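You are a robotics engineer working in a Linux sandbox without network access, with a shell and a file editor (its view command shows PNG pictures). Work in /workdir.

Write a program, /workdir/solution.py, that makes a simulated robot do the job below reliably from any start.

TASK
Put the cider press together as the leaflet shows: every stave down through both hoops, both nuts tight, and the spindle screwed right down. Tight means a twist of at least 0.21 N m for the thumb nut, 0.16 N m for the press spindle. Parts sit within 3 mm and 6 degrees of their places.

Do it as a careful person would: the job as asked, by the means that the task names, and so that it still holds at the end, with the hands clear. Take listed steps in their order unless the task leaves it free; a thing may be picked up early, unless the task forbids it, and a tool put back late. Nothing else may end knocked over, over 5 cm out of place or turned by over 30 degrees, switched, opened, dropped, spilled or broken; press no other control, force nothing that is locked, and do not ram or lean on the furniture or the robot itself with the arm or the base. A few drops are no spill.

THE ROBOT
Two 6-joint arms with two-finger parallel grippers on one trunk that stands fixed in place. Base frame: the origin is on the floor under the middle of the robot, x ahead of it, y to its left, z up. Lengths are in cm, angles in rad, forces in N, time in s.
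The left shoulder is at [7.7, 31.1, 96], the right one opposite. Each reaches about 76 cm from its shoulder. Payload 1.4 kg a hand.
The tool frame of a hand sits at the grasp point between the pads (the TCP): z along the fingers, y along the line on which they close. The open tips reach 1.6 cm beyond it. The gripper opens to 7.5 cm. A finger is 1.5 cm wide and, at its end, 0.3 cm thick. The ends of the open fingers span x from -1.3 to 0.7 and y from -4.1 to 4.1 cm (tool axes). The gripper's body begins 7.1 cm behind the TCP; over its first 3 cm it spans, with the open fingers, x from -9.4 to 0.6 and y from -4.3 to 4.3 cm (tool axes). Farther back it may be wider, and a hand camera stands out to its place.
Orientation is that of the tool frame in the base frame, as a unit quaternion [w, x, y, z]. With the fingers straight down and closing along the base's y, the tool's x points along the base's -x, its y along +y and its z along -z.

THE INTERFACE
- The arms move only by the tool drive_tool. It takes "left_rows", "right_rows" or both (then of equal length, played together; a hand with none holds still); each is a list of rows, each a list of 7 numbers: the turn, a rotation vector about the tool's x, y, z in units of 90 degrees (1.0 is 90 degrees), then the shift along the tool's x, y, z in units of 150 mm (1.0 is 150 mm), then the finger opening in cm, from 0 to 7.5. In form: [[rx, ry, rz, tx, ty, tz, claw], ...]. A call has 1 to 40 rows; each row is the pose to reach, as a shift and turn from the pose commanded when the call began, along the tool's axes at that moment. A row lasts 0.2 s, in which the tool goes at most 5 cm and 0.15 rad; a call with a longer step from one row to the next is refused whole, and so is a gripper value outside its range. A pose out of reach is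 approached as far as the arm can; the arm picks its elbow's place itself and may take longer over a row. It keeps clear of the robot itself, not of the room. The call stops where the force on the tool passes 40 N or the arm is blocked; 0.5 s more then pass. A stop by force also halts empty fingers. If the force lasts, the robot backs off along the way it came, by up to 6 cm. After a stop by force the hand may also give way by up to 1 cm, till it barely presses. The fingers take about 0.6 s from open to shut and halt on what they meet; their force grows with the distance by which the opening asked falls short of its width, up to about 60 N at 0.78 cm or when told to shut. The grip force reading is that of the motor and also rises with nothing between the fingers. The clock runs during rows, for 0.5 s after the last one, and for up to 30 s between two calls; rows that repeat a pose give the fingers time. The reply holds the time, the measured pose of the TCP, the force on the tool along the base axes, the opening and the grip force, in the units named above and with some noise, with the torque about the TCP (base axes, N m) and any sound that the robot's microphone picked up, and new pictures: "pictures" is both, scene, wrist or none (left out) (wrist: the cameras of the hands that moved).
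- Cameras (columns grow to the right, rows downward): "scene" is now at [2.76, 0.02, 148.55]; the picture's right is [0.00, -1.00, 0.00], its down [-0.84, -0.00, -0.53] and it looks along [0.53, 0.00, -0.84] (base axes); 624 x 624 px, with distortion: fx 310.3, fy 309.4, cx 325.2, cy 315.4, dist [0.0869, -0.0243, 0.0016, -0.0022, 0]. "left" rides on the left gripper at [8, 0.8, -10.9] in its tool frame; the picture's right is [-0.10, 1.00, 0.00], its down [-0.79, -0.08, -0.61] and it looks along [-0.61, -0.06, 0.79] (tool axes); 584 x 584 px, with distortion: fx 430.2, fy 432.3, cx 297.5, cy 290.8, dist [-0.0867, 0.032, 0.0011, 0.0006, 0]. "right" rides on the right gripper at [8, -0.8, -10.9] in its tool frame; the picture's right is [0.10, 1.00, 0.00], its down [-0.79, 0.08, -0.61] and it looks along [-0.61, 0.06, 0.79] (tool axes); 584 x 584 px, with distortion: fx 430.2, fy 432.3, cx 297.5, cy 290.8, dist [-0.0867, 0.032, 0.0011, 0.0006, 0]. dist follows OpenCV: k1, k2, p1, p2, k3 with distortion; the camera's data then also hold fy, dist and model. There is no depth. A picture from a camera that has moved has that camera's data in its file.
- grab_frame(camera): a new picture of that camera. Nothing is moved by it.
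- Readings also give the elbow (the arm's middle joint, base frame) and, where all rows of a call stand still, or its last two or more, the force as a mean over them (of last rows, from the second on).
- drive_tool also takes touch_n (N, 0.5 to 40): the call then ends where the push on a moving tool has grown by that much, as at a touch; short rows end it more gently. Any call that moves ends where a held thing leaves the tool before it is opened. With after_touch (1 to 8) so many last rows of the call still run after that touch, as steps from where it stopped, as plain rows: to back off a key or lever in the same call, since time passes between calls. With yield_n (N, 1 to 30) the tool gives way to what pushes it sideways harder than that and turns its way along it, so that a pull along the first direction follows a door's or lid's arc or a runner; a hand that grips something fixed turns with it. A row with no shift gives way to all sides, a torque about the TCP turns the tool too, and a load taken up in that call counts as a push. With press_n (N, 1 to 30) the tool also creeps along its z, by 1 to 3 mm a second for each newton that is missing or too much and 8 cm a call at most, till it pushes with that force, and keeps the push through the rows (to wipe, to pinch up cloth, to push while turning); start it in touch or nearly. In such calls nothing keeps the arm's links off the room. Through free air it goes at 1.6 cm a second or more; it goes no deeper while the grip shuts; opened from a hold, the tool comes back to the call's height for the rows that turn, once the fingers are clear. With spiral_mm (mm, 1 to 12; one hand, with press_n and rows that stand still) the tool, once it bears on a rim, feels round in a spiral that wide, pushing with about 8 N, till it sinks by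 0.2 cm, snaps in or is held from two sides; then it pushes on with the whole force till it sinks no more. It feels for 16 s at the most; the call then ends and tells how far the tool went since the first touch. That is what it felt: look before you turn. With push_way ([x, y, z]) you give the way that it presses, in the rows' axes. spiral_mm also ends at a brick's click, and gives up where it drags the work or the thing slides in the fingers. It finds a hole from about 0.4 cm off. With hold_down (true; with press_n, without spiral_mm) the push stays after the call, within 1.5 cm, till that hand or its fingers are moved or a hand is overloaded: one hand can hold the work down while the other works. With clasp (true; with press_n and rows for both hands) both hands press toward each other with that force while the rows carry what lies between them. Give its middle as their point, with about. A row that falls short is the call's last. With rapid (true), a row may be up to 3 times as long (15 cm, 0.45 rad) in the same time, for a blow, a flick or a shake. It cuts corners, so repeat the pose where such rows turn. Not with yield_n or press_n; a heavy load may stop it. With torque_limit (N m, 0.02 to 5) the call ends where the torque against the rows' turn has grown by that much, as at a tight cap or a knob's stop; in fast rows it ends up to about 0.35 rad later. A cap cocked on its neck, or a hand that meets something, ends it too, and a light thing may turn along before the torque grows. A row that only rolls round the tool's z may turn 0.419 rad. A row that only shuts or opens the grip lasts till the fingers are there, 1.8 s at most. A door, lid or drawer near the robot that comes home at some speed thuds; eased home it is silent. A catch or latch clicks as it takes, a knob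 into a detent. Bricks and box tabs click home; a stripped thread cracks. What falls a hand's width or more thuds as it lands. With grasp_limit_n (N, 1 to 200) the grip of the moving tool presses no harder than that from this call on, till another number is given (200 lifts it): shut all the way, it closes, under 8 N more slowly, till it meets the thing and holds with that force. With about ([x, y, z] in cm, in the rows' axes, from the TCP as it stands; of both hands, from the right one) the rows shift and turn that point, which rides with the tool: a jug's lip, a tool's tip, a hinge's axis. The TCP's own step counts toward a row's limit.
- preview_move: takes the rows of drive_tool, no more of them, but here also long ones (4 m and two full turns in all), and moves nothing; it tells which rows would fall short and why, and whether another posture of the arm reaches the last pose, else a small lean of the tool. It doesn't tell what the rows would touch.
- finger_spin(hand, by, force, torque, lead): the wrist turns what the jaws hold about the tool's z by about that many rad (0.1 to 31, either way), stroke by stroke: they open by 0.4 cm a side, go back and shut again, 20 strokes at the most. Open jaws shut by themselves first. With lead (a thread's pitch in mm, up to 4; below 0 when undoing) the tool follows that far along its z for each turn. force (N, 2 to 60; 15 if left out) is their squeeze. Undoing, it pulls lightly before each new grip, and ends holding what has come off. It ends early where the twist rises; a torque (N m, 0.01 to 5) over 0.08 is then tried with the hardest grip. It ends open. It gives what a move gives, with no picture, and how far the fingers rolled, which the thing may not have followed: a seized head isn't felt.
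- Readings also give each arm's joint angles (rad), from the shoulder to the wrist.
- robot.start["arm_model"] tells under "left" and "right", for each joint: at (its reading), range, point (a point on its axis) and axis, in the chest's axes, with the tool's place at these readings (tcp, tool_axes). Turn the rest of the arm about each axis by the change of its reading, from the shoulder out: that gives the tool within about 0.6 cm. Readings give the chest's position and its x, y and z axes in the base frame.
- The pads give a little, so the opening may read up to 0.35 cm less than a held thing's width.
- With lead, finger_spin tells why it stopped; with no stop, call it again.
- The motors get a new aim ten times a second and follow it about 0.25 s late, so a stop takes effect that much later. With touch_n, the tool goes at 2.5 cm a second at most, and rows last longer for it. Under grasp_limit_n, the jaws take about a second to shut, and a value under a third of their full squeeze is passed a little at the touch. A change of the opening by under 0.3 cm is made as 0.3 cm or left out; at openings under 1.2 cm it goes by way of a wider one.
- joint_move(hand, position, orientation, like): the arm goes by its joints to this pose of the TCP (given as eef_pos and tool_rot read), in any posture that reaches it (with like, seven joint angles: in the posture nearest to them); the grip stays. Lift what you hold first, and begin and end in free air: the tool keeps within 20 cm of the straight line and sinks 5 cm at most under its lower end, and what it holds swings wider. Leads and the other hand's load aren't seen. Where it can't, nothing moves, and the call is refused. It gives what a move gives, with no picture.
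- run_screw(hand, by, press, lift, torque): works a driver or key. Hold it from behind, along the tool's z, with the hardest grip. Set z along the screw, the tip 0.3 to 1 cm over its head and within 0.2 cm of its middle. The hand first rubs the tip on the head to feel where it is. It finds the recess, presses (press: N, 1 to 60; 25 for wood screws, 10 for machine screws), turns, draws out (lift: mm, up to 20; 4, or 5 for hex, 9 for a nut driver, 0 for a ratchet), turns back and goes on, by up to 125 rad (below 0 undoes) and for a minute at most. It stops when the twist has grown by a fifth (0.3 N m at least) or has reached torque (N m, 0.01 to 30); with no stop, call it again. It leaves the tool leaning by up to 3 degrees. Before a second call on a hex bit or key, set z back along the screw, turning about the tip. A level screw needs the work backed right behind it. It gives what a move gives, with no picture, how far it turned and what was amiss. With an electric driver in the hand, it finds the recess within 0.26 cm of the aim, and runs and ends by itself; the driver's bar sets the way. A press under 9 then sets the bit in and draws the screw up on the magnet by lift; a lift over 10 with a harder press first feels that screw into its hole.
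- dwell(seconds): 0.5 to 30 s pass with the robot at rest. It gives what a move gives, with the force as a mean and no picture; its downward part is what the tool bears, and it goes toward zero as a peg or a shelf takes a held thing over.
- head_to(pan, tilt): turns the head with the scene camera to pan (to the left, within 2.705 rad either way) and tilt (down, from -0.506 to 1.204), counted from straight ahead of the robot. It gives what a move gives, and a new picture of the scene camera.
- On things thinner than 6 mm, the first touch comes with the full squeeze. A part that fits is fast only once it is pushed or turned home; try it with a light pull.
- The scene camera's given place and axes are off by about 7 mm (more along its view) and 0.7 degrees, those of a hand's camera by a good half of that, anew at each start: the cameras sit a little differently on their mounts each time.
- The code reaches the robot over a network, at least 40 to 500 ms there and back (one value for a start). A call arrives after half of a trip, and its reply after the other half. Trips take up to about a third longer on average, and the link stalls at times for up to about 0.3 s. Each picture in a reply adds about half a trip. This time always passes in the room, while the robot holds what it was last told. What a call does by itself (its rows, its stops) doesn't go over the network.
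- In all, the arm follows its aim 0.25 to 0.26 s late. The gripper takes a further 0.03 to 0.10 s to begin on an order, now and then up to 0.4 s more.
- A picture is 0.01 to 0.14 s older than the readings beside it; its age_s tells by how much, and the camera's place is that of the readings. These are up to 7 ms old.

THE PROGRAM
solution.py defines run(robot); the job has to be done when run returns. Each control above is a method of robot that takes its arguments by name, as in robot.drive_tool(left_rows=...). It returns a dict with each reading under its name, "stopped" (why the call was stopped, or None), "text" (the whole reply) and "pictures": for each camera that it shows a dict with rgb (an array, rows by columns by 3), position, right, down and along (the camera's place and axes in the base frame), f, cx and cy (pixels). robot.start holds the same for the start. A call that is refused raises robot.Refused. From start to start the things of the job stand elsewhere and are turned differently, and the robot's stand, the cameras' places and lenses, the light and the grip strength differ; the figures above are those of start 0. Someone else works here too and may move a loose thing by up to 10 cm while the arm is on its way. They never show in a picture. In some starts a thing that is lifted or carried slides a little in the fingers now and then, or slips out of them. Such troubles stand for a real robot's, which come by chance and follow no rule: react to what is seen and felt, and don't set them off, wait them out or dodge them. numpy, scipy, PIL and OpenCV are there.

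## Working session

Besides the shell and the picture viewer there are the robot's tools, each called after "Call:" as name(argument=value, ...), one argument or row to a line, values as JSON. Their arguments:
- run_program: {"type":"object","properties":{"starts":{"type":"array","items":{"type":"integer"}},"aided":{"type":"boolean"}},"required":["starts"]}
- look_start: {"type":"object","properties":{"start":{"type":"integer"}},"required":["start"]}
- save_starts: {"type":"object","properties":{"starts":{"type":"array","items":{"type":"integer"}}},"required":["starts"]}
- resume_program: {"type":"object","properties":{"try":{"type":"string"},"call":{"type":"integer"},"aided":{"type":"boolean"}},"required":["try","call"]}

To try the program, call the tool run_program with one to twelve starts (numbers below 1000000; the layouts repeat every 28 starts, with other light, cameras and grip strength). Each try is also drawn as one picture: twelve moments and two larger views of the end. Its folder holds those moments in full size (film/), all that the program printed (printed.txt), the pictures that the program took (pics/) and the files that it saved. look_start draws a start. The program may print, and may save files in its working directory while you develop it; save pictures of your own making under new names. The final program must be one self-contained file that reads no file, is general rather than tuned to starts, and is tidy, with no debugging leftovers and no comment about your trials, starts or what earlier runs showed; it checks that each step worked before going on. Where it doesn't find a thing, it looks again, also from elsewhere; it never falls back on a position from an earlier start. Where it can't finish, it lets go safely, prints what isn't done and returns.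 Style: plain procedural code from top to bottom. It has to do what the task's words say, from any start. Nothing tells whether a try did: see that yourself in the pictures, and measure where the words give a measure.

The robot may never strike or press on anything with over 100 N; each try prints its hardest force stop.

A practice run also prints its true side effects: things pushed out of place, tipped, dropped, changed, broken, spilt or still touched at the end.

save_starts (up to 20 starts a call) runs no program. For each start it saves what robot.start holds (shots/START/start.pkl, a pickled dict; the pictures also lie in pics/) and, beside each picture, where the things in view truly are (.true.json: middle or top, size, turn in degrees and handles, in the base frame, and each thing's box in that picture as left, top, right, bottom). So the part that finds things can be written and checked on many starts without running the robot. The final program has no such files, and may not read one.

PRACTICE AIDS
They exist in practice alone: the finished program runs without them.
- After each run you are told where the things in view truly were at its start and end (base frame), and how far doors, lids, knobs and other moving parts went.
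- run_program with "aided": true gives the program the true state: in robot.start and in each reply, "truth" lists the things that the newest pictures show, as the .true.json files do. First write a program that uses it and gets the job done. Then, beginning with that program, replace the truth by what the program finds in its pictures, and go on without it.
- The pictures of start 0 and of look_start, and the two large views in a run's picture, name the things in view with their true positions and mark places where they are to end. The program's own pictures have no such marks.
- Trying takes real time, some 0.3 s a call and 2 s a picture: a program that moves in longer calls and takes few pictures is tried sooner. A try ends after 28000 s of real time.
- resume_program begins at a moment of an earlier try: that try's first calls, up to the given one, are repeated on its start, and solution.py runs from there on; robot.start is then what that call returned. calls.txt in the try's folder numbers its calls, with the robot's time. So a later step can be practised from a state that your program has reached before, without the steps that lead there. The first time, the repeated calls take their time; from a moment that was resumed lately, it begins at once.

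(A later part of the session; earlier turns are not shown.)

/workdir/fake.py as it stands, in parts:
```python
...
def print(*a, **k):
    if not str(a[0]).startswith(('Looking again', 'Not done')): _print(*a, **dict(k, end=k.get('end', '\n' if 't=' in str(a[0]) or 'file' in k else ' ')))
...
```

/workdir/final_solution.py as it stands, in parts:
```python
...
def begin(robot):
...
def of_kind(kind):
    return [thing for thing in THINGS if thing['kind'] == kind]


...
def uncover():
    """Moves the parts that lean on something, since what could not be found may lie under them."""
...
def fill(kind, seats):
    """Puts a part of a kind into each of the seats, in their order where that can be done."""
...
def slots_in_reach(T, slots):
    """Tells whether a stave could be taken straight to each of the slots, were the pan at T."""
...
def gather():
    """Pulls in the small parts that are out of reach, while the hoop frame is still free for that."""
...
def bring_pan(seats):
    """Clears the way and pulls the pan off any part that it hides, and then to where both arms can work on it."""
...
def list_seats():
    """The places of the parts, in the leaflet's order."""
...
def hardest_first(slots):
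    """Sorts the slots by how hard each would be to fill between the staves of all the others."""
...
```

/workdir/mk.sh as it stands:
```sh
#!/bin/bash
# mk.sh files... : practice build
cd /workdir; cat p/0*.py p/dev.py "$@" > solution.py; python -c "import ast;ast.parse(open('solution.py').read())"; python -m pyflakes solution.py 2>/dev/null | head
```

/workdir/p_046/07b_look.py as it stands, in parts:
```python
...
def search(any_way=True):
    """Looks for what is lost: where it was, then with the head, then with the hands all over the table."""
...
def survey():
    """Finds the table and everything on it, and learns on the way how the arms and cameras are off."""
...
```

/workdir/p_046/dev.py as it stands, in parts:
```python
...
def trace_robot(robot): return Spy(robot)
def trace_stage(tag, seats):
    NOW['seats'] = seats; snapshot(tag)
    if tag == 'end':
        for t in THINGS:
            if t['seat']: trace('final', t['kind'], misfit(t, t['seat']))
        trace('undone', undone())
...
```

```bash
cd /workdir && grep -n "def others_than" -A14 p/04_belief.py; grep -n "def standing" -B2 -A14 p/0*.py; grep -n "def obstacles" -A8 p/0*.py; grep -n "BULK" p/02_shapes.py; grep -n "^FLOOR\|^ROD\|^SLOT\|^TABLE" p/0*.py; (time ./fk.sh 14:3 14:4 14:5 14:6 14:7 14:8) 2>&1 | tail -12
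```

```text
208:def others_than(group):
209-    return [thing for thing in THINGS if not thing['lost'] and not any(thing is member for member in group)]
210-
211-
212-def lose(thing):
213-    for other in with_riders(thing):
214-        other['lost'] = True
215-    thing.update(was=(thing['T'], thing['on']), on=None, seat=None)
216-
217-
218-def lost_things():
219-    return [thing for thing in THINGS if thing['lost'] and not thing['on']]
220-
221-
222-def set_load(hand, mass):
p/05_moves.py-6-
p/05_moves.py-7-
p/05_moves.py:8:def standing(skip=()):
p/05_moves.py-9-    """All that stands about, as [(prisms, pose)].
p/05_moves.py-10-
p/05_moves.py-11-    A lost thing may be anywhere near its last place, and ghosts are what a plan has to leave room for.
p/05_moves.py-12-    """
p/05_moves.py-13-    things = [(BULK[thing['kind']], thing['T']) for thing in others_than(skip) if not thing['hand']]
p/05_moves.py-14-    for thing in THINGS:
p/05_moves.py-15-        if thing['lost'] and thing['was'] and not thing['on']:
p/05_moves.py-16-            corners = carried(thing['T'], MODEL[thing['kind']]['points']) - pivot(thing)
p/05_moves.py-17-            things.append((np.array([[0, 0, -30, corners[:, 2].max(), 0, 0, norm(corners[:, :2]).max() + 5, 99]]), pose(p=pivot(thing))))
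p/05_moves.py-18-    return things + NOW['walls'] + NOW['ghosts'] + [(BULK['trunk'], np.eye(4))]
p/05_moves.py-19-
p/05_moves.py-20-
p/05_moves.py-21-def obstacles(skip=()):
p/05_moves.py-22-    return prism_set(standing(skip))
p/05_moves.py:21:def obstacles(skip=()):
p/05_moves.py-22-    return prism_set(standing(skip))
p/05_moves.py-23-
p/05_moves.py-24-
p/05_moves.py-25-def prism_set(placed):
p/05_moves.py-26-    prisms = np.vstack([p for p, _ in placed])
p/05_moves.py-27-    frames = np.array([T @ pose(p=[x, y, (bottom + top) / 2]) for p, T in placed for x, y, bottom, top in p[:, :4]])
p/05_moves.py-28-    half = np.c_[prisms[:, 4:6] + prisms[:, 6:7], (prisms[:, 3] - prisms[:, 2]) / 2]
p/05_moves.py-29-    return dict(prisms=prisms, frames=frames, half=half, extent=(np.abs(frames[:, :3, :3]) @ half[..., None])[..., 0])
123:BULK = {kind: np.array([[*p, 0, 0][:7] + [p[7] if len(p) > 7 else 99] for p in prisms], float) for kind, prisms in dict(
166:SKIN = {kind: skin(prisms) for kind, prisms in BULK.items() if kind != 'trunk'}
p/01_geometry.py:16:TABLE = 74.
p/02_shapes.py:9:ROD, ROD_TOP, FLOOR, HOOP_TOP, SLOT = 8.5, 18., 3., 6.2, 5.
p/09b_pan.py:8:ROD_GRIPS = grips([([0, 0, z], ALL_ROUND, .78, .02 * z) for z in (6.5, 8.5, 10.5)], np.arange(52.5, 91, 7.5), -1.4)
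14 4 OK The spindle was tightened to a reading of 0.50 N m. The nut was tightened to a reading of 0.50 N m. The nut was tightened to a reading of 0.50 N m.    t=1302 calls=473 pics=257 cpu=100 awk 14.5 drags 5 lasso 1 relays [plunger, spindle, beam] minworth 0.35 drops [0.6, 1.8, 1.8, 1.8, 1.2, 1.2]
14 3 OK The spindle was tightened to a reading of 0.50 N m. The nut was tightened to a reading of 0.50 N m. The nut was tightened to a reading of 0.50 N m.    t=1371 calls=526 pics=272 cpu=128 awk 14.8 drags 8 lasso 1 relays [plunger, spindle, beam] minworth 0.23 drops [1.2, 1.2, 1.2, 0.6] strokes [
14 6 OK The spindle was tightened to a reading of 0.50 N m. The nut was tightened to a reading of 0.50 N m. The nut was tightened to a reading of 0.50 N m.    t=1347 calls=505 pics=266 cpu=124 awk 17.5 drags 7 lasso 1 relays [plunger, spindle, beam] minworth 0.21 drops [1.8, 1.2, 1.8, 1.2, 1.2, 1.2]
14 5 OK The spindle was tightened to a reading of 0.50 N m. The nut was tightened to a reading of 0.50 N m. The nut was tightened to a reading of 0.50 N m.    t=1318 calls=501 pics=267 cpu=162 awk 15.3 drags 6 lasso 1 relays [plunger, sleeve, spindle, beam] minworth 0.36 drops [1.2, 1.8, 1.8, 0.6, 1
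14 8 OK The spindle was tightened to a reading of 0.50 N m. The nut was tightened to a reading of 0.50 N m. The nut was tightened to a reading of 0.50 N m.    t=1338 calls=481 pics=258 cpu=106 awk 15.4 drags 5 lasso 1 relays [plunger, spindle, beam] minworth 0.29 drops [1.8, 1.2, 1.8, 1.2, 0.6] stro
14 7 OK The spindle was tightened to a reading of 0.50 N m. The nut was tightened to a reading of 0.50 N m. The nut was tightened to a reading of 0.50 N m.    t=1345 calls=479 pics=263 cpu=139 awk 12.3 drags 6 lasso 1 relays [plunger, sleeve, spindle, beam] minworth 0.47 drops [0.6, 0.6] strokes [20

real	6m38.489s
user	12m36.530s
sys	0m6.093s
```

View /workdir/v/fake14.png

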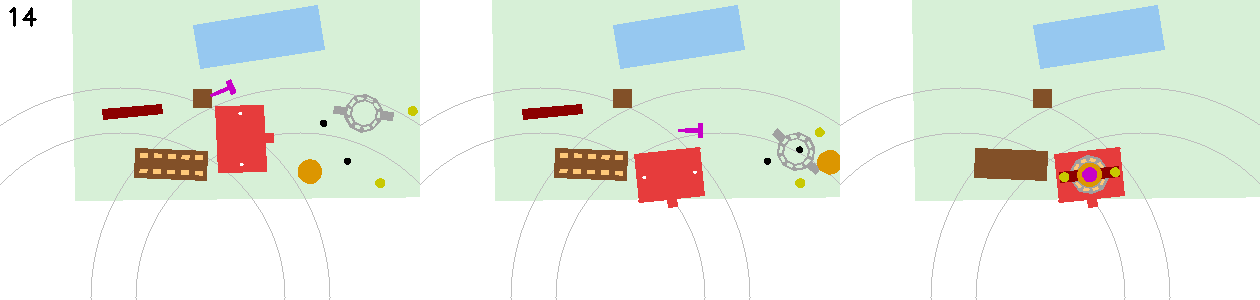

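```bash
cd /workdir && sed -n 118,167p p/02_shapes.py; cat map.py; grep -n "def settle_thing" -A22 p/04_belief.py; grep -n "def with_riders" -A8 p/04_belief.py;  grep -n "def press" -A5 p/0*.py
```

```text
# How well a thing that is in its place fits its outline, compared with the others.
CRISP = dict(spindle=.55, hoop=.8, nut=.85, pan=1.15)
MASS = dict(hoop=.4, stave=.02, plunger=.1, sleeve=.03, beam=.3, nut=.06, spindle=.06)

# For keeping clear, a thing is a few upright prisms: x, y, bottom, top, half length, half width, corner radius, wall.
BULK = {kind: np.array([[*p, 0, 0][:7] + [p[7] if len(p) > 7 else 99] for p in prisms], float) for kind, prisms in dict(
    pan=[(0, 0, 0, FLOOR, 11, 8), (0, 0, FLOOR, 4, 11, 8, 0, .4), (0, -9.4, 2.4, 3.8, 1.5, 1.4),
         (-ROD, 0, FLOOR, ROD_TOP, 0, 0, .4), (ROD, 0, FLOOR, ROD_TOP, 0, 0, .4)],
    hoop=[(0, 0, 0, HOOP_TOP, 0, 0, 6.15, 2.05), (-7.9, 0, 5.6, HOOP_TOP, 1.9, 1.3), (7.9, 0, 5.6, HOOP_TOP, 1.9, 1.3)],
    stave=[(0, 0, 0, 9, 1.15, .6)],
    rack=[(0, 0, 0, 2.75, 12, 4.8)],
    plunger=[(0, 0, 0, 1.5, 0, 0, 3.9), (0, 0, 1.5, 10.5, 0, 0, 1.2)],
    sleeve=[(0, 0, 0, 5.6, 0, 0, 1)],
    nut=[(0, 0, 0, 1.6, 0, 0, 1.5)],
    beam=[(0, 0, 0, BEAM_TOP - .2, 10, 1.6), (0, 0, 1, BUSH_TOP, 0, 0, 1.2)],
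    spindle=[(0, 0, 0, SHAFT, 0, 0, .6), (0, 0, SHAFT, SHAFT + 1.56, 0, 0, KNOB)],
    block=[(0, 0, 0, 3.3, 3, 3)],
    leaflet=[((x + 15) / 2, 0, 0, top, (15 - x) / 2, 21) for x, top in ((0, .6), (.45, 9), (5, 18), (10, 26))],
    press=[(0, 0, 0, 4, 11, 8), (0, 0, 4, 12, 0, 0, 6.2), (0, 0, 4, 18.4, 10, 1.6)],
    trunk=[(5, 0, 0, 87, 12.5, 44), (-2.5, 0, 0, 160, 0, 0, 4.5), (6, -30, 86, 103, 0, 0, 7), (6, 30, 86, 103, 0, 0, 7)]).items()}


def skin(prisms, step=1.5):
    """Points spread over the sides of prisms."""
    points = []
    for x, y, bottom, top, a, b, r, _ in prisms:
        if r:
            ring = r * turn(UP, np.linspace(0, 2 * np.pi, int(2 * np.pi * r / step) + 4, endpoint=False))[:, :2, 0]
        else:
            ring = np.transpose(grid(np.linspace(-a, a, int(2 * a / step) + 2), np.linspace(-b, b, int(2 * b / step) + 2)))
            ring = ring[(np.abs(ring) == [a, b]).any(1)]
        points += [[x + u, y + v, z] for u, v in ring for z in np.linspace(bottom, top, int((top - bottom) / step / 1.5) + 2)]
    return np.array(points)


def hand_balls(hand):
    """Balls that fill a hand, in its tool frame: x, y, z, radius, and the side to which the opening moves them."""
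    balls = []
    for z, back, r in ((1.42, -.6, .16), (.8, -1.15, .21), (0, -1.8, .28), (-.8, -2.4, .35), (-1.7, -3.15, .48),
                       (-2.7, -4.1, .7), (-3.8, -5.1, .95), (-5.2, -7.2, 1.15), (-6.2, -9.4, 1.15)):
        for x in np.linspace(back + r, .62 - r, int((.62 - back - 2 * r) / max(.9, 1.8 * r)) + 2):
            balls += [(x, s * r, z, r, s) for s in (-1, 1)]
    balls += [(x, y, -7.4, 1.45, 0) for x, y in zip(*grid(np.linspace(-8.1, -.5, 4), np.linspace(-3.8, 3.8, 4)))]
    balls += [(-4.4, 0, z, 3.2, 0) for z in (-10.5, -13.5, -16.6)]
    balls += [(x, .5 * SIDE[hand], -12.2, 1., 0) for x in np.arange(-1, 7.5, 1.3)]
    return np.array(balls + [(9., .8 * SIDE[hand], -12.2, 1.65, 0)])


SKIN = {kind: skin(prisms) for kind, prisms in BULK.items() if kind != 'trunk'}
BALLS = {hand: hand_balls(hand) for hand in HANDS}
def draw_map(things, table, size=(110, 170), extra=()):
    S = 3.; im = np.full((int(size[0] * S), int(size[1] * S), 3), 255, np.uint8)
    def px(P): return np.c_[(size[1] / 2 - P[:, 1]) * S, (size[0] - 5 - P[:, 0]) * S].astype(np.int32)
    T, half = table; cv2.fillConvexPoly(im, px(carried(T, np.array([[-1, -1, 0], [1, -1, 0], [1, 1, 0], [-1, 1, 0]]) * np.r_[half, 0])), (215, 240, 215))
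    for h in HANDS:
        for r in (55, 70): cv2.circle(im, tuple(px(SHOULDER[h][None])[0].tolist()), int(r * S), (190, 190, 190), 1)
    col = dict(pan=(60, 60, 230), rack=(40, 80, 130), stave=(120, 200, 255), hoop=(160, 160, 160), beam=(0, 0, 140), plunger=(0, 150, 220), block=(40, 80, 130), spindle=(200, 0, 200), sleeve=(0, 0, 0), nut=(0, 200, 200), leaflet=(240, 200, 150))
    for kind, T in [(t['kind'], t['T']) for t in things if not t['lost'] and not t['hand']]:
        for c, paint in zip(MODEL[kind]['corners'], MODEL[kind]['paint']):
            cv2.fillConvexPoly(im, cv2.convexHull(px(carried(T, c))), (255, 255, 255) if kind == 'pan' and paint == STEEL else col[kind])
    for kind, T in extra: cv2.polylines(im, [cv2.convexHull(px(carried(T, MODEL[kind]['points'])))], True, col[kind])
    return im
110:def settle_thing(thing, T, cov, on=None, hand=None):
111-    """Believes a thing to be at T, forgetting all else about it. One that is on another shares that one's errors;
112-    for one in a hand, T is in the tool's frame."""
113-    at = thing['at']
114-    COV[at], COV[:, at] = 0, 0
115-    if on:
116-        M = twist_at(on['T'][:3, 3], T[:3, 3])
117-        COV[at] = M @ COV[on['at']]
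118-        COV[:, at] = COV[:, on['at']] @ M.T
119-    thing.update(T=T, on=on, hand=hand, lost=False)
120-    M = twist_at(pivot(thing), T[:3, 3])
121-    COV[np.ix_(at, at)] += M @ cov @ M.T
122-
123-
124-def pivot(thing):
125-    """The point about which a thing is likely to turn: the grip if it is held, else its middle."""
126-    return UP if thing['hand'] else carried(thing['T'], [MODEL[thing['kind']]['middle']])[0]
127-
128-
129-def of_kind(kind):
130-    return [thing for thing in THINGS if thing['kind'] == kind]
131-
132-
133:def with_riders(thing):
134-    return [thing] + [rider for other in THINGS if other['on'] is thing for rider in with_riders(other)]
135-
136-
137-def base_of(thing):
138-    return base_of(thing['on']) if thing['on'] else thing
139-
140-
141-def press():
p/04_belief.py:141:def press():
p/04_belief.py-142-    return with_riders(of_kind('pan')[0])
p/04_belief.py-143-
p/04_belief.py-144-
p/04_belief.py-145-def held(hand):
p/04_belief.py-146-    return next((thing for thing in THINGS if thing['hand'] == hand), None)
```

```bash
cd /workdir && cat > p/x13.py <<'EOF'
def run(robot):
    robot = trace_robot(robot); begin(robot); survey(); seats = list_seats(); trace_stage('survey', seats)
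    uncover(); search(); gather(); bring_pan(seats); gather(); trace_stage('pan', seats)
    fill('hoop', seats['hoop']); trace_stage('hoop', seats)
    hardest_first(seats['stave']); print('in reach', slots_in_reach(of_kind('pan')[0]['T'], seats['stave']))
EOF
./mk.sh p/x13.py; cat p/06_find.py | sed -n 150,293p; cat p/07b_look.py
```

```text
def landing_spots(kind, propped):
    """The points on which a thing may rest freely, or those on which it may stand while it leans on another.

    They go beyond the table's front edge, which is mapped on the safe side.
    """
    T, half = NOW['table']
    spots = carried(T, np.transpose(grid(*(np.arange(-h, h, .7 + .3 * propped) for h in half + [4, 0]), [0])))
    spots = spots[from_arms(spots) < 90 + 20 * (kind == 'leaflet')]
    if propped:
        spots = np.concatenate([spots + high * UP for high in (0, FLOOR, 6, FLOOR + HOOP_TOP)])
        return spots[np.abs(gaps(spots + UP, 0., known_room(), 9.) + .5) < np.ptp(SKIN[kind], axis=0).max() / 2 + 1]
    spots[:, 2] = floor_under(spots) if kind in MASS else TABLE
    return spots


def guesses(cams, kind, bodies, ways, spots):
    """The likeliest poses of a thing, which with all that is on it is made up of bodies."""
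    solids = [(carried(T, corners), paint, area) for m, T in bodies for corners, paint, area in zip(m['corners'], m['paint'], m['areas'])]
    share = np.array([area * (paint not in (GREEN, HOLE)) for _, paint, area in solids])
    drawn_from = [solids[i] for i in np.searchsorted(np.cumsum(share) / share.sum(), np.arange(.005, 1, .01))]
    inner = np.array([RANDOM.dirichlet([1, 1, 1]) @ RANDOM.permutation(corners)[:3] for corners, _, _ in drawn_from])
    paints = np.array([paint for _, paint, _ in drawn_from])
    found = []
    for way in ways:
        points = carried(resting(kind, way, spots, 0.), inner[::2])
        backing = np.mean([np.maximum(cam['signs'][paints[::2], *pixels(cam, points)], 0).mean(1) for cam in cams], 0)
        near = spots[np.argsort(-backing)[:min(np.sum(backing > .08), 4000 // len(ways))]]
        yaws = [0.] if kind in ROUND and abs(rot(way)[2, 2]) > .99 else np.radians(np.arange(0, 360, 10))
        poses = np.array([resting(kind, way, near, yaw) for yaw in yaws])
        score = np.zeros(poses.shape[:2])
        for cam in cams:
            for i, some in enumerate(poses):
                rows, columns = pixels(cam, carried(some, inner))
                area = rows.var(1) * columns.var(1) - ((rows * columns).mean(1) - rows.mean(1) * columns.mean(1)) ** 2
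                score[i] += cam['signs'][paints, rows, columns].mean(1) * (np.abs(area) ** .25 * norm(near - cam['T'][:3, 3])) ** .7
        for _ in range(10 * (len(near) > 0)):
            i, j = np.unravel_index(score.argmax(), score.shape)
            found.append((score[i, j], poses[i, j]))
            score[np.ix_(np.abs(wrapped(np.subtract(yaws, yaws[i]))) < .6, norm(near - near[j]) < 3)] = -1
    found.sort(key=lambda item: -item[0])
    return [T for score, T in found[:12] if score > .5 * found[0][0]]


def framed(cam, kind, T):
    """Tells whether nearly all of a thing lies inside a picture.

    The hoop frame's lugs do not count: that would favour the guesses that turn them into view.
    """
    uv = to_pixel(cam, flat(cam['T'], carried(T, skin(BULK[kind][:1]) if kind == 'hoop' else SKIN[kind])))
    return ((uv > 8) & (uv < cam['size'] - 8)).all(1).mean() > dict(leaflet=.3, hoop=.8).get(kind, .9)


def fit_guess(thing, own, cams, any_way, start, on, propped):
    """Fits a thing that is made up of the bodies own to pictures, from a guessed pose. Tells how well it fits, and if it can be there."""
    kind, rest, bodies = thing['kind'], bodies_of(others_than([])), [(m, start @ T) for m, T in own]
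    middle, leeway = carried(start, [MODEL[kind]['middle']])[0], spread(.6, .12, *((.6, .12) if propped else (.1, .01)))
    L = np.vstack([np.zeros((6 * len(cams), 6))] + [twist_at(middle, T[:3, 3]) @ np.sqrt(leeway) for _, T in bodies])
    u, _, points, worth = match(cams, bodies, lambda cam, T: rest, L)
    T = twisted(start, L[6 * len(cams):][:6] @ u)
    likes = [likeness(cam, [(m, T @ D) for m, D in own]) for cam in cams if framed(cam, kind, T)]
    like, edges = np.mean(likes or [0]), points @ worth / max(points.sum(), 1)
    # In its holder a part stands out too little by its colour, so its edges have to do.
    like = max(like, edges - .15) if on and like > -.1 else like
    outside = carried(T, SKIN[kind])
    gap = gaps(outside, 0., known_room()).min()
    # What it leans on may be lost as well.
    borne = not propped or gap < .8 or any(other is not thing and norm(pivot(other) - middle) < 12 for other in lost_things())
    possible = not any_way or on or borne and gap > -.8 and outside[:, 2].min() > TABLE - .6
    trace_spot(kind, T, like, edges, propped, gap, possible)
    return dict(score=like + edges - .1 * propped - .1 * (T[2, 2] < -.5), good=possible and min(like, edges) > .2, T=T, on=on, propped=propped)


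def round_the_knob(T):
    """The poses in which the spindle may lie with its knob where it is at T."""
    knob = carried(T, [(SHAFT + .78) * UP])
    floor = knob * [1, 1, 0] + floor_under(knob) * UP
    poses = np.concatenate([resting('spindle', way, floor, np.radians(np.arange(0, 360, 20))) for way in RESTS['spindle'][:2]])
    return shifted(poses, (knob - carried(poses, [(SHAFT + .78) * UP])[:, 0]) * [1, 1, 0])


def lugs_elsewhere(T):
    """The poses in which the hoops may be where they are at T, but their lugs are not."""
    turned = T @ pose(turn(UP, np.arange(5) * np.pi / 5))
    return np.concatenate([turned[1:], turned @ pose(turn(EX, np.pi), HOOP_TOP * UP)])


def spot(thing, cams, any_way):
    """Searches pictures for a lost thing with all that is on it, and tells whether it was found.

    With any_way a part may have fallen over, or lean on something.
    """
    kind, group = thing['kind'], with_riders(thing)
    own = [(MODEL[other['kind']], inv(thing['T']) @ other['T']) for other in group]
    for cam in cams:
        cam['signs'] = evidence(cam)
    trace_views(thing, cams, any_way)
    ways = RESTS.get(kind, [0 * EX])[:None if any_way else 1]
    starts = [(T, None, False) for T in guesses(cams, kind, own, ways, landing_spots(kind, False))]
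    starts += [(raised(block['T'], .55), block, False) for block in of_kind('block') if kind == 'spindle' and not block['lost']]
    starts += [(*thing['was'], False)] if thing['was'] else []
    if any_way and kind in MASS:
        leans = [rotvec(turn(axis, angle) @ rot(way)) for way in ways for axis in (EX, EY) for angle in (-.6, -.25, .25, .6)]
        starts += [(T, None, True) for T in guesses(cams, kind, own, ways + leans, landing_spots(kind, True))]
        starts += [(*thing['was'], True)] if thing['was'] else []
    found = sorted((fit_guess(thing, own, cams, any_way, *start) for start in starts), key=lambda fit: -fit['score'])
    if kind == 'spindle' and len(cams) > 1 and found and found[0]['score'] > .4:
        # The knob shows far better than the shaft, which is therefore tried in all directions.
        found += [fit_guess(thing, own, cams, any_way, T, None, False) for T in round_the_knob(found[0]['T'])]
    if kind == 'hoop' and any_way and found and found[0]['score'] > .4:
        found += [fit_guess(thing, own, cams, any_way, T, None, found[0]['propped']) for T in lugs_elsewhere(found[0]['T'])]
    best = max((fit for fit in found if fit['good']), key=lambda fit: fit['score'], default=dict(score=0))
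    if best['score'] <= .55:
        return False
    for other, (_, D) in zip(group, own):
        if other is not thing:
            settle_thing(other, best['T'] @ D, spread(.06, .01, .02), other['on'])
        elif best['propped']:
            settle_thing(thing, best['T'], spread(.5, .08), best['on'])
        else:
            settle_thing(thing, best['T'], spread(.06, .01) if best['on'] else spread(1.5, .05, .1 * any_way, .03 * any_way), best['on'])
    if norm(twist_to(cams[-1]['T'], camera_pose(cams[-1]))) < .5:
        see(cams[-1:], [], group + others_than(group))
    thing['checked'] = cams[-1]['name'] != 'scene'
    return True


def review(cam):
    """Checks what is believed against a fresh picture, and makes that picture ready to be searched."""
    known = [thing for thing in others_than([]) if not thing['hand']]
    fitted = known and see([cam], [(known, .25)])
    for base in known if cam['name'] != 'scene' else []:
        group = with_riders(base)
        if not base['on'] and base['kind'] != 'leaflet' and sum(thing['points'] for thing in group) >= 30 and not fits(group, .3):
            if see_anew([cam], [(base, spread(.8, .1, 0, 0))], [(group, .4)]):
                trace('moved', base['kind'])
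                fitted = see([cam], [(known, .25)])
    for thing in known if fitted and cam['name'] != 'scene' else []:
        if not thing['lost'] and framed(cam, thing['kind'], thing['T']) and norm(thing['T'][:3, 3] - cam['T'][:3, 3]) < 60:
            thing['checked'] |= thing['points'] >= 20 and thing['worth'] > .3
            if thing['points'] >= 30 and thing['worth'] < (.08 if thing['on'] else .2) and not thing['seat'] and thing['kind'] != 'leaflet':
                trace('refuted', thing['kind'], thing['worth'], thing['points'])
                lose(thing)
    add_colours(cam)
    return cam


# ---------------------------------------------------------------- looking round

def lookouts(hand, point, distances):
    """Tool poses from which a hand's camera sees a point, just below the fingertips."""
    towards, tilt, far = grid(heading(point - SHOULDER[hand]) + np.linspace(-1.6, 1.6, 13), np.arange(.1, 1.25, .22), distances)
    R = leaning(towards, tilt)
    return pose(R, point - far[:, None] * (R @ [-.31, 0, .95]) - R @ MOUNT[hand][:3, 3])


def shown(hand, T, points, bodies):
    """The share of some points that a hand's camera sees past bodies, with the tool at T."""
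    C = T @ MOUNT[hand]
    xy = flat(C, points)
    depth = cast(stage(C, bodies + hand_bodies(hand, T)), xy)[0]
    return np.mean((depth > (points - C[:3, 3]) @ C[:3, 2] - .5) & (np.abs(xy) < .6).all(1))


def look_at(points, distances, hands=HANDS, unlike=()):
    """Takes a picture of some points from well above the table, with the empty hand that sees them best, or returns None.

    It is taken from another side than the pictures unlike.
    """
    centre, room, bodies, options = points.mean(0), obstacles(), bodies_of(others_than([])), []
    for hand in hands:
        poses = lookouts(hand, centre, distances)
        poses = poses[ease(hand, poses) > .08]
        balls, radii = arm_balls(hand, poses, 7.5)
        poses = poses[((balls[..., 2] - radii).min(-1) > TABLE + 13) & (clearance(hand, poses, 7.5, room) > 2.9)]
        sight = centre - (poses @ MOUNT[hand])[:, :3, 3]
        worth = -.02 * norm(sight) - np.abs(unit(sight)[:, 2] + .75) + RANDOM.uniform(0, .3, len(poses))
        for cam in unlike:
            worth += 1.5 * np.minimum(norm(unit(sight) - unit(centre - cam['T'][:3, 3])), .7)
        options += [(worth[i] + shown(hand, poses[i], points, bodies), hand, poses[i]) for i in np.argsort(-worth)[:15] if not held(hand)]
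    for _, hand, T in sorted(options, key=lambda option: -option[0])[:4]:
        if travel(hand, T, 7.5):
            return review(snap(hand))
    return None


def eyes_on(worker, points, way):
    """The cameras that see some points while a hand takes the poses way: its own and, if that can be brought round, the other's."""
    centre, hand = points.mean(0), OTHER[worker]
    poses = np.concatenate([tool(hand)[None], lookouts(hand, centre, [21, 26, 32, 40, 48])])
    sight = centre - (poses @ MOUNT[hand])[:, :3, 3]
    theirs = unit(centre - (way[0] @ MOUNT[worker])[:3, 3])
    worth = np.minimum(norm(np.cross(unit(sight), theirs)), .9) - .015 * norm(sight) - .8 * np.abs(unit(sight)[:, 2] + .55)
    worth[0] += .2
    good = np.flatnonzero(ease(hand, poses) > .06)
    good = good[clearance(hand, poses[good], width(hand), obstacles(), partner=as_partner(worker, way)) > 2]
    good = good[np.argsort(-worth[good])[:25]]
    bodies = hand_bodies(worker, way[0])
    seen = np.array([shown(hand, poses[i], points, bodies) for i in good])
    for i in good[seen > .3][np.argsort(-(worth[good] + seen)[seen > .3])[:3]]:
        if i == 0 or travel(hand, poses[i], ask=False):
            return [worker, hand]
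    return [worker]


def around(point, size):
    return point + np.r_[np.eye(3), -np.eye(3)] * size


def scan(towards):
    """Turns the head, and returns its picture."""
    reply = NOW['robot'].head_to(pan=float(np.clip(towards, -2, 2)), tilt=.95)
    take_readings(reply)
    return camera('scene', reply['pictures']['scene'])


def inspect(point, distances):
    """Searches a place from two sides for what is lost."""
    cams = []
    for _ in range(2):
        cams += filter(None, [look_at(around(point, [8, 8, 0]), distances, unlike=cams)])
    for thing in lost_things() if cams else []:
        spot(thing, cams, True)


def sift(cam, any_way):
    """Searches a picture for what is lost. A part that may have fallen is then made sure of from two more sides."""
    for thing in lost_things() if cam else []:
        if thing['lost'] and spot(thing, [cam], any_way) and any_way and thing['kind'] in MASS:
            lose(thing)
            inspect(pivot(thing), [28, 35, 43])


def search(any_way=True):
    """Looks for what is lost: where it was, then with the head, then with the hands all over the table."""
    T, half = NOW['table']
    for distances in ([30, 38], [24, 34, 46]):
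        for thing in lost_things():
            if thing['was'] and thing['lost'] and any_way:
                inspect(pivot(thing), distances)
            elif thing['was'] and thing['lost']:
                sift(look_at(around(pivot(thing), [8, 8, 0]), distances), False)
    for aside in (0, -.6, .6):
        if lost_things():
            park()
            sift(review(scan(heading(T[:3, 3]) + aside)), any_way)
    spots = carried(T, np.transpose(grid([-.75, -.25, .25], np.linspace(-1.1, 1.1, 8), [0])) * np.r_[half, 0])
    for point in sorted(spots, key=from_arms):
        if lost_things():
            sift(look_at(around(point, [8, 8, 0]), [34, 42, 50]), any_way)
    if any(thing['kind'] in MASS or thing['kind'] in ('pan', 'rack') for thing in lost_things()):
        raise RuntimeError('I cannot find the ' + ', '.join(thing['kind'] for thing in lost_things()))


def survey():
    """Finds the table and everything on it, and learns on the way how the arms and cameras are off."""
    for kind in ('leaflet', 'pan', 'rack'):
        new_thing(kind)
    for x, y in zip(*grid(np.arange(-2, 3) * 4.6, [-2.6, 2.6])):
        new_thing('stave', pose(p=[x, y, .6]), of_kind('rack')[0])
    for kind in ('hoop', 'beam', 'plunger', 'block', 'spindle', 'sleeve', 'sleeve', 'nut', 'nut'):
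        new_thing(kind)
    balance(snap('scene'), np.transpose(grid(np.linspace(6, 15, 20), np.linspace(-18, 18, 40), [86])), TRUNK_GREY)
    park()
    for towards in (0, 1, -1):
        if NOW['table'] is None:
            map_table(scan(towards))
    if NOW['table'] is None:
        raise RuntimeError('I cannot find the table')
    for aside in (.7, -.7, 0):
        cam = scan(heading(NOW['table'][0][:3, 3]) + aside)
        map_table(cam)
    sift(cam, False)
    for hand in HANDS:
        start, cams = MOUNT[hand], []
        for towards in heading(NOW['table'][0][:3, 3] - SHOULDER[hand]) + SIDE[hand] * np.array([.35, -.15, .85, 1.35]):
            T = pose(leaning(towards, .4), SHOULDER[hand] + turn(UP, towards)[:, 0] * 30 + UP * 10)
            travel(hand, T, 7.5)
            balance(snap(hand), CELLS[NOW['green']], TABLE_GREEN)
            cams.append(snap(hand))
            fit_mount(cams, start)
            sift(review(cams[-1]), False)
            if len(cams) % 2 == 0:
                map_table(scan(heading(NOW['table'][0][:3, 3]) + .7 * SIDE[hand]))
    for _ in range(2):
        search(False)
        for thing in others_than([]):
            if not thing['checked'] and not thing['on'] and thing['kind'] != 'leaflet':
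                sift(look_at(around(pivot(thing), [4, 4, 0]), [28, 36, 44]), False)
    search(False)
    # One view from afar does not tell which way a lying part points, so it is searched for again from close by.
    for thing in loose_parts():
        if not upright(thing['T']):
            lose(thing)
```

Call:
run_program(
  starts=[1022,490],
)

```text
start 1022: the program ran to its end; ended at 690 s after 278 calls; force stops 1, the hardest at 40 N; side effects: none; picture: runs/047_start1022/film.png
truly, at the start (base frame, cm): press pan middle [58.9, -12.4, 83.0], turned 1.0 degrees; hoop frame middle [67.9, -52.5, 77.1], turned -97.0 degrees; stave middle [48.7, 21.9, 79.1], turned -93.0 degrees; stave middle [48.5, 17.3, 79.1], turned -93.0 degrees; stave middle [48.3, 12.7, 79.1], turned -93.0 degrees; stave middle [48.1, 8.1, 79.1], turned -93.0 degrees; stave middle [47.8, 3.6, 79.1], turned -93.0 degrees; stave middle [53.9, 21.7, 79.1], turned -93.0 degrees; stave middle [53.7, 17.1, 79.1], turned -93.0 degrees; stave middle [53.5, 12.5, 79.1], turned -93.0 degrees; stave middle [53.3, 7.9, 79.1], turned -93.0 degrees; stave middle [53.0, 3.3, 79.1], turned -93.0 degrees; wooden plunger middle [48.1, -33.8, 79.2], turned -15.0 degrees; crossbeam middle [68.9, 25.1, 75.1], turned 95.0 degrees; spacer sleeve middle [51.4, -46.5, 76.8], turned -1.0 degrees; thumb nut middle [44.1, -57.3, 74.8], turned -113.0 degrees
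truly, at the end (base frame, cm): press pan middle [44.3, -14.1, 83.0], turned -99.0 degrees; hoop frame middle [45.7, -14.3, 80.1], turned 81.0 degrees; stave middle [48.3, 12.7, 79.1], turned -93.0 degrees; stave middle [48.1, 8.1, 79.1], turned -93.0 degrees; stave middle [47.8, 3.6, 79.1], turned -93.0 degrees; stave middle [53.9, 21.7, 79.1], turned -93.0 degrees; stave middle [53.7, 17.1, 79.1], turned -93.0 degrees; stave middle [53.5, 12.5, 79.1], turned -93.0 degrees; stave middle [53.3, 7.9, 79.1], turned -93.0 degrees; stave middle [53.0, 3.3, 79.1], turned -93.0 degrees; wooden plunger middle [64.3, -48.3, 79.2], turned 35.0 degrees; crossbeam middle [68.9, 25.1, 75.1], turned 95.0 degrees; spacer sleeve middle [51.4, -46.5, 76.8], turned -1.0 degrees; spacer sleeve middle [64.3, -38.7, 76.8], turned 88.0 degrees; thumb nut middle [44.1, -57.3, 74.8], turned -113.0 degrees; press spindle middle [54.4, -36.7, 76.4], turned -168.0 degrees
in reach True

start 490: the program ran to its end; ended at 478 s after 196 calls; force stops 0; side effects: none; picture: runs/047_start490/film.png
truly, at the start (base frame, cm): press pan middle [58.9, -12.4, 83.0], turned 1.0 degrees; hoop frame middle [67.9, -52.5, 77.1], turned -97.0 degrees; stave middle [48.7, 21.9, 79.1], turned -93.0 degrees; stave middle [48.5, 17.3, 79.1], turned -93.0 degrees; stave middle [48.3, 12.7, 79.1], turned -93.0 degrees; stave middle [48.1, 8.1, 79.1], turned -93.0 degrees; stave middle [47.8, 3.6, 79.1], turned -93.0 degrees; stave middle [53.9, 21.7, 79.1], turned -93.0 degrees; stave middle [53.7, 17.1, 79.1], turned -93.0 degrees; stave middle [53.5, 12.5, 79.1], turned -93.0 degrees; stave middle [53.3, 7.9, 79.1], turned -93.0 degrees; stave middle [53.0, 3.3, 79.1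], turned -93.0 degrees; wooden plunger middle [48.1, -33.8, 79.2], turned -15.0 degrees; crossbeam middle [68.9, 25.1, 75.1], turned 95.0 degrees; spacer sleeve middle [51.4, -46.5, 76.8], turned -1.0 degrees; thumb nut middle [44.1, -57.3, 74.8], turned -113.0 degrees
truly, at the end (base frame, cm): press pan middle [51.3, -12.8, 83.0], turned 5.0 degrees; hoop frame middle [51.2, -11.5, 80.1], turned 5.0 degrees; stave middle [48.7, 21.9, 79.1], turned -93.0 degrees; stave middle [48.5, 17.3, 79.1], turned -93.0 degrees; stave middle [48.3, 12.7, 79.1], turned -93.0 degrees; stave middle [48.1, 8.1, 79.1], turned -93.0 degrees; stave middle [47.8, 3.6, 79.1], turned -93.0 degrees; stave middle [53.9, 21.7, 79.1], turned -93.0 degrees; stave middle [53.7, 17.1, 79.1], turned -93.0 degrees; stave middle [53.5, 12.5, 79.1], turned -93.0 degrees; stave middle [53.3, 7.9, 79.1], turned -93.0 degrees; stave middle [53.0, 3.3, 79.1], turned -93.0 degrees; crossbeam middle [68.9, 25.1, 75.1], turned 95.0 degrees; spacer sleeve middle [51.4, -46.5, 76.8], turned -1.0 degrees; thumb nut middle [44.1, -57.3, 74.8], turned -113.0 degrees; thumb nut middle [61.6, -63.8, 74.8], turned 129.0 degrees
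in reach True
```

```bash
cd /workdir && for d in runs/047_*; do echo $d; grep -E "DRAGS|DRAG |pan at|slots|STOP|RELAY|LASSO|pulled" $d/out.txt | cut -c1-180; done; diff <(cut -d' ' -f1,4 runs/047_start1022/calls.txt) <(cut -d' ' -f1,4 runs/046_start1022/calls.txt) | head -5; grep -n -i "stop\|force" runs/046_start1022/calls.txt | head
```

```text
runs/047_start1022
[44 74] LASSO nut (right 0.64)
[65 119] DRAGS 1 21.48 ((-8.50 [-2.33 -8.69]) (8.50 [0.00 -12.00])) 26.57 (plunger)
[65 119] RELAY plunger right 0.92 [48.10 -33.52 74.01] [57.98 -47.75 74.00]
[78 164] DRAG 8.50 [-4.92 -18.35 0.00] (right 0.02)
[87 196] pulled (-1.80 10.20 0.00) [-1.43 1.94 -0.91 0.01 0.04 0.10]
[95 209] pan at [56.73 -21.04 73.99] [1.22 1.39 -0.01 0.00 0.00 -0.11] 28.24
[95 209] DRAG -8.50 [2.33 8.69 0.00] (right 0.02)
[103 232] pulled (-5.60 -11.00 -1.10) [-0.09 -2.18 -0.50 -0.03 0.02 -0.10]
[119 274] pan at [53.67 -14.27 74.01] [-3.42 -0.83 0.04 -0.01 -0.01 -0.28] 18.05
[119 274] DRAG 8.50 [-2.60 1.50 0.00] (right 0.02)
[127 295] pulled (-5.90 -12.80 0.60) [-0.77 -2.27 -0.28 -0.04 0.01 -0.10]
[136 317] pan at [51.69 -14.08 73.95] [0.43 -0.18 -0.05 -0.00 0.00 -0.02] 16.49
[136 317] DRAG -8.50 [2.90 -0.78 0.00] (left 0.02)
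[144 338] pulled (-2.90 12.60 -1.00) [0.12 2.09 -0.66 0.03 0.02 0.08]
[152 352] pan at [53.61 -13.39 73.94] [-0.75 0.10 -0.01 0.00 0.00 -0.02] 17.42
[152 352] DRAG -8.50 [2.60 -1.50 0.00] (left 0.02)
[160 372] pulled (-1.40 12.60 -1.80) [0.27 2.52 -0.66 0.03 0.02 0.09]
[169 392] pan at [55.51 -12.84 73.91] [-0.67 0.30 -0.02 -0.00 -0.00 -0.02] 21.41
[169 392] DRAGS 1 21.41 ((8.50 [0.00 -15.00]) (-8.50 [-3.88 14.49])) 15.94 ()
[169 392] DRAG 8.50 [0.00 -15.00 0.00] (right 0.02)
[177 432] pulled (-14.50 8.90 3.20) [-1.47 1.84 -0.93 0.03 0.05 0.09]
[191 461] pan at [46.77 -28.60 73.98] [-6.64 -1.12 0.05 -0.00 -0.00 0.79] 27.99
[191 461] DRAG -8.50 [3.88 14.49 0.00] (left 0.02)
[199 488] pulled (-14.60 -1.60 1.20) [-2.50 -1.28 -1.11 0.01 0.06 -0.13]
[214 523] pan at [40.59 -13.24 74.03] [-6.75 1.77 0.04 0.00 0.00 -0.83] 11.55
[214 523] DRAG 8.50 [8.69 -2.33 0.00] (left 0.02)
[222 547] pulled (-10.00 -6.00 -6.10) [-1.69 -0.64 -0.78 0.01 0.03 -0.06]
[229 560] pan at [45.70 -14.15 73.91] [-0.60 0.64 -0.11 -0.00 -0.00 0.05] 12.38
[229 560] slots in reach [45.70 -14.15 73.91] -99.82 12.38 True
[229 560] DRAGS 0 12.38 () () ()
[229 560] RELAY spindle right 0.56 [74.01 -1.09 76.23] [55.40 -40.35 76.29]
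[230 589] STOP (left) stopped in row 5 (left hand): the force on the tool passed its limit at 40 N (the readings are from after the stop); the commanded pose is now the mea ((1.20 
[250 631] slots in reach [45.72 -14.03 73.98] -99.70 12.30 True
[278 690] slots (0.71 0.63 0.61 0.81 0.69 0.17 0.54 0.54 0.41 0.34)
[278 690] slots in reach [45.75 -14.03 73.97] -99.76 12.32 True
runs/047_start490
[44 75] LASSO nut (right 0.65)
[65 120] DRAGS 1 21.54 ((-8.50 [-2.33 -8.69]) (8.50 [0.00 -12.00])) 26.55 (plunger)
[65 120] RELAY plunger right 0.92 [48.21 -33.39 74.01] [58.96 -44.36 74.00]
[78 163] DRAG -8.50 [-2.33 -8.69 0.00] (right 0.02)
[86 188] pulled (-19.00 5.30 8.80) [-1.66 1.50 -1.15 0.01 0.07 0.10]
[95 207] pan at [55.15 -15.20 73.97] [-0.17 1.05 -0.04 -0.00 0.00 0.13] 21.68
[95 207] DRAG 8.50 [0.00 -6.00 0.00] (right 0.02)
[104 236] pulled (9.80 7.00 -7.00) [-0.06 1.01 -0.53 0.02 0.01 0.04]
[112 250] pan at [54.32 -19.24 73.85] [0.02 0.30 -0.13 0.00 -0.00 -0.02] 21.99
[112 250] slots in reach [54.18 -9.72 73.85] 3.75 15.54 False
[112 250] slots in reach [54.09 -9.88 73.85] 4.66 15.52 False
[112 250] slots in reach [54.32 -13.52 73.85] -11.12 18.03 True
[112 250] DRAGS 0 21.99 ((-8.50 [0.00 9.00])) 18.03 ()
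[112 250] RELAY spindle right 0.55 [74.49 -0.87 76.16] [50.56 -39.36 76.29]
[131 319] slots in reach [53.89 -9.78 73.93] 3.95 15.26 False
[131 319] slots in reach [53.89 -9.78 73.93] 3.95 15.26 False
[131 319] slots in reach [54.03 -13.59 73.93] -10.93 17.86 True
[131 319] DRAG -8.50 [0.00 9.00 0.00] (left 0.02)
[140 356] pulled (-20.30 1.00 2.70) [-3.36 -1.01 -0.95 0.02 0.05 -0.15]
[144 365] STOP (right) right hand out of reach, approached as far as the arm can ((-3.90 -2.70 -1.60))
[151 377] pan at [51.82 -14.79 73.98] [-0.03 -1.18 0.05 -0.00 -0.00 -0.06] 17.07
[151 377] slots in reach [51.55 -10.96 73.98] 0.56 14.26 True
[151 377] DRAG 8.50 [0.00 6.00 0.00] (right 0.02)
[159 402] pulled (6.30 -0.80 -5.80) [0.23 -1.28 -0.57 -0.03 0.00 -0.05]
[168 420] pan at [51.23 -11.04 73.87] [-0.25 -0.59 -0.12 0.01 0.01 -3.11] 14.08
[168 420] slots in reach [51.23 -11.04 73.87] -175.72 14.08 True
[196 477] slots (-9 0.70 0.70 0.61 0.61 0.69 0.30 0.13 0.52 0.53)
[196 477] slots in reach [51.19 -11.01 73.89] -175.69 14.03 True
41,48c41,48
< 41 drive_tool
< 42 grab_frame
< 43 drive_tool
< 44 grab_frame
```

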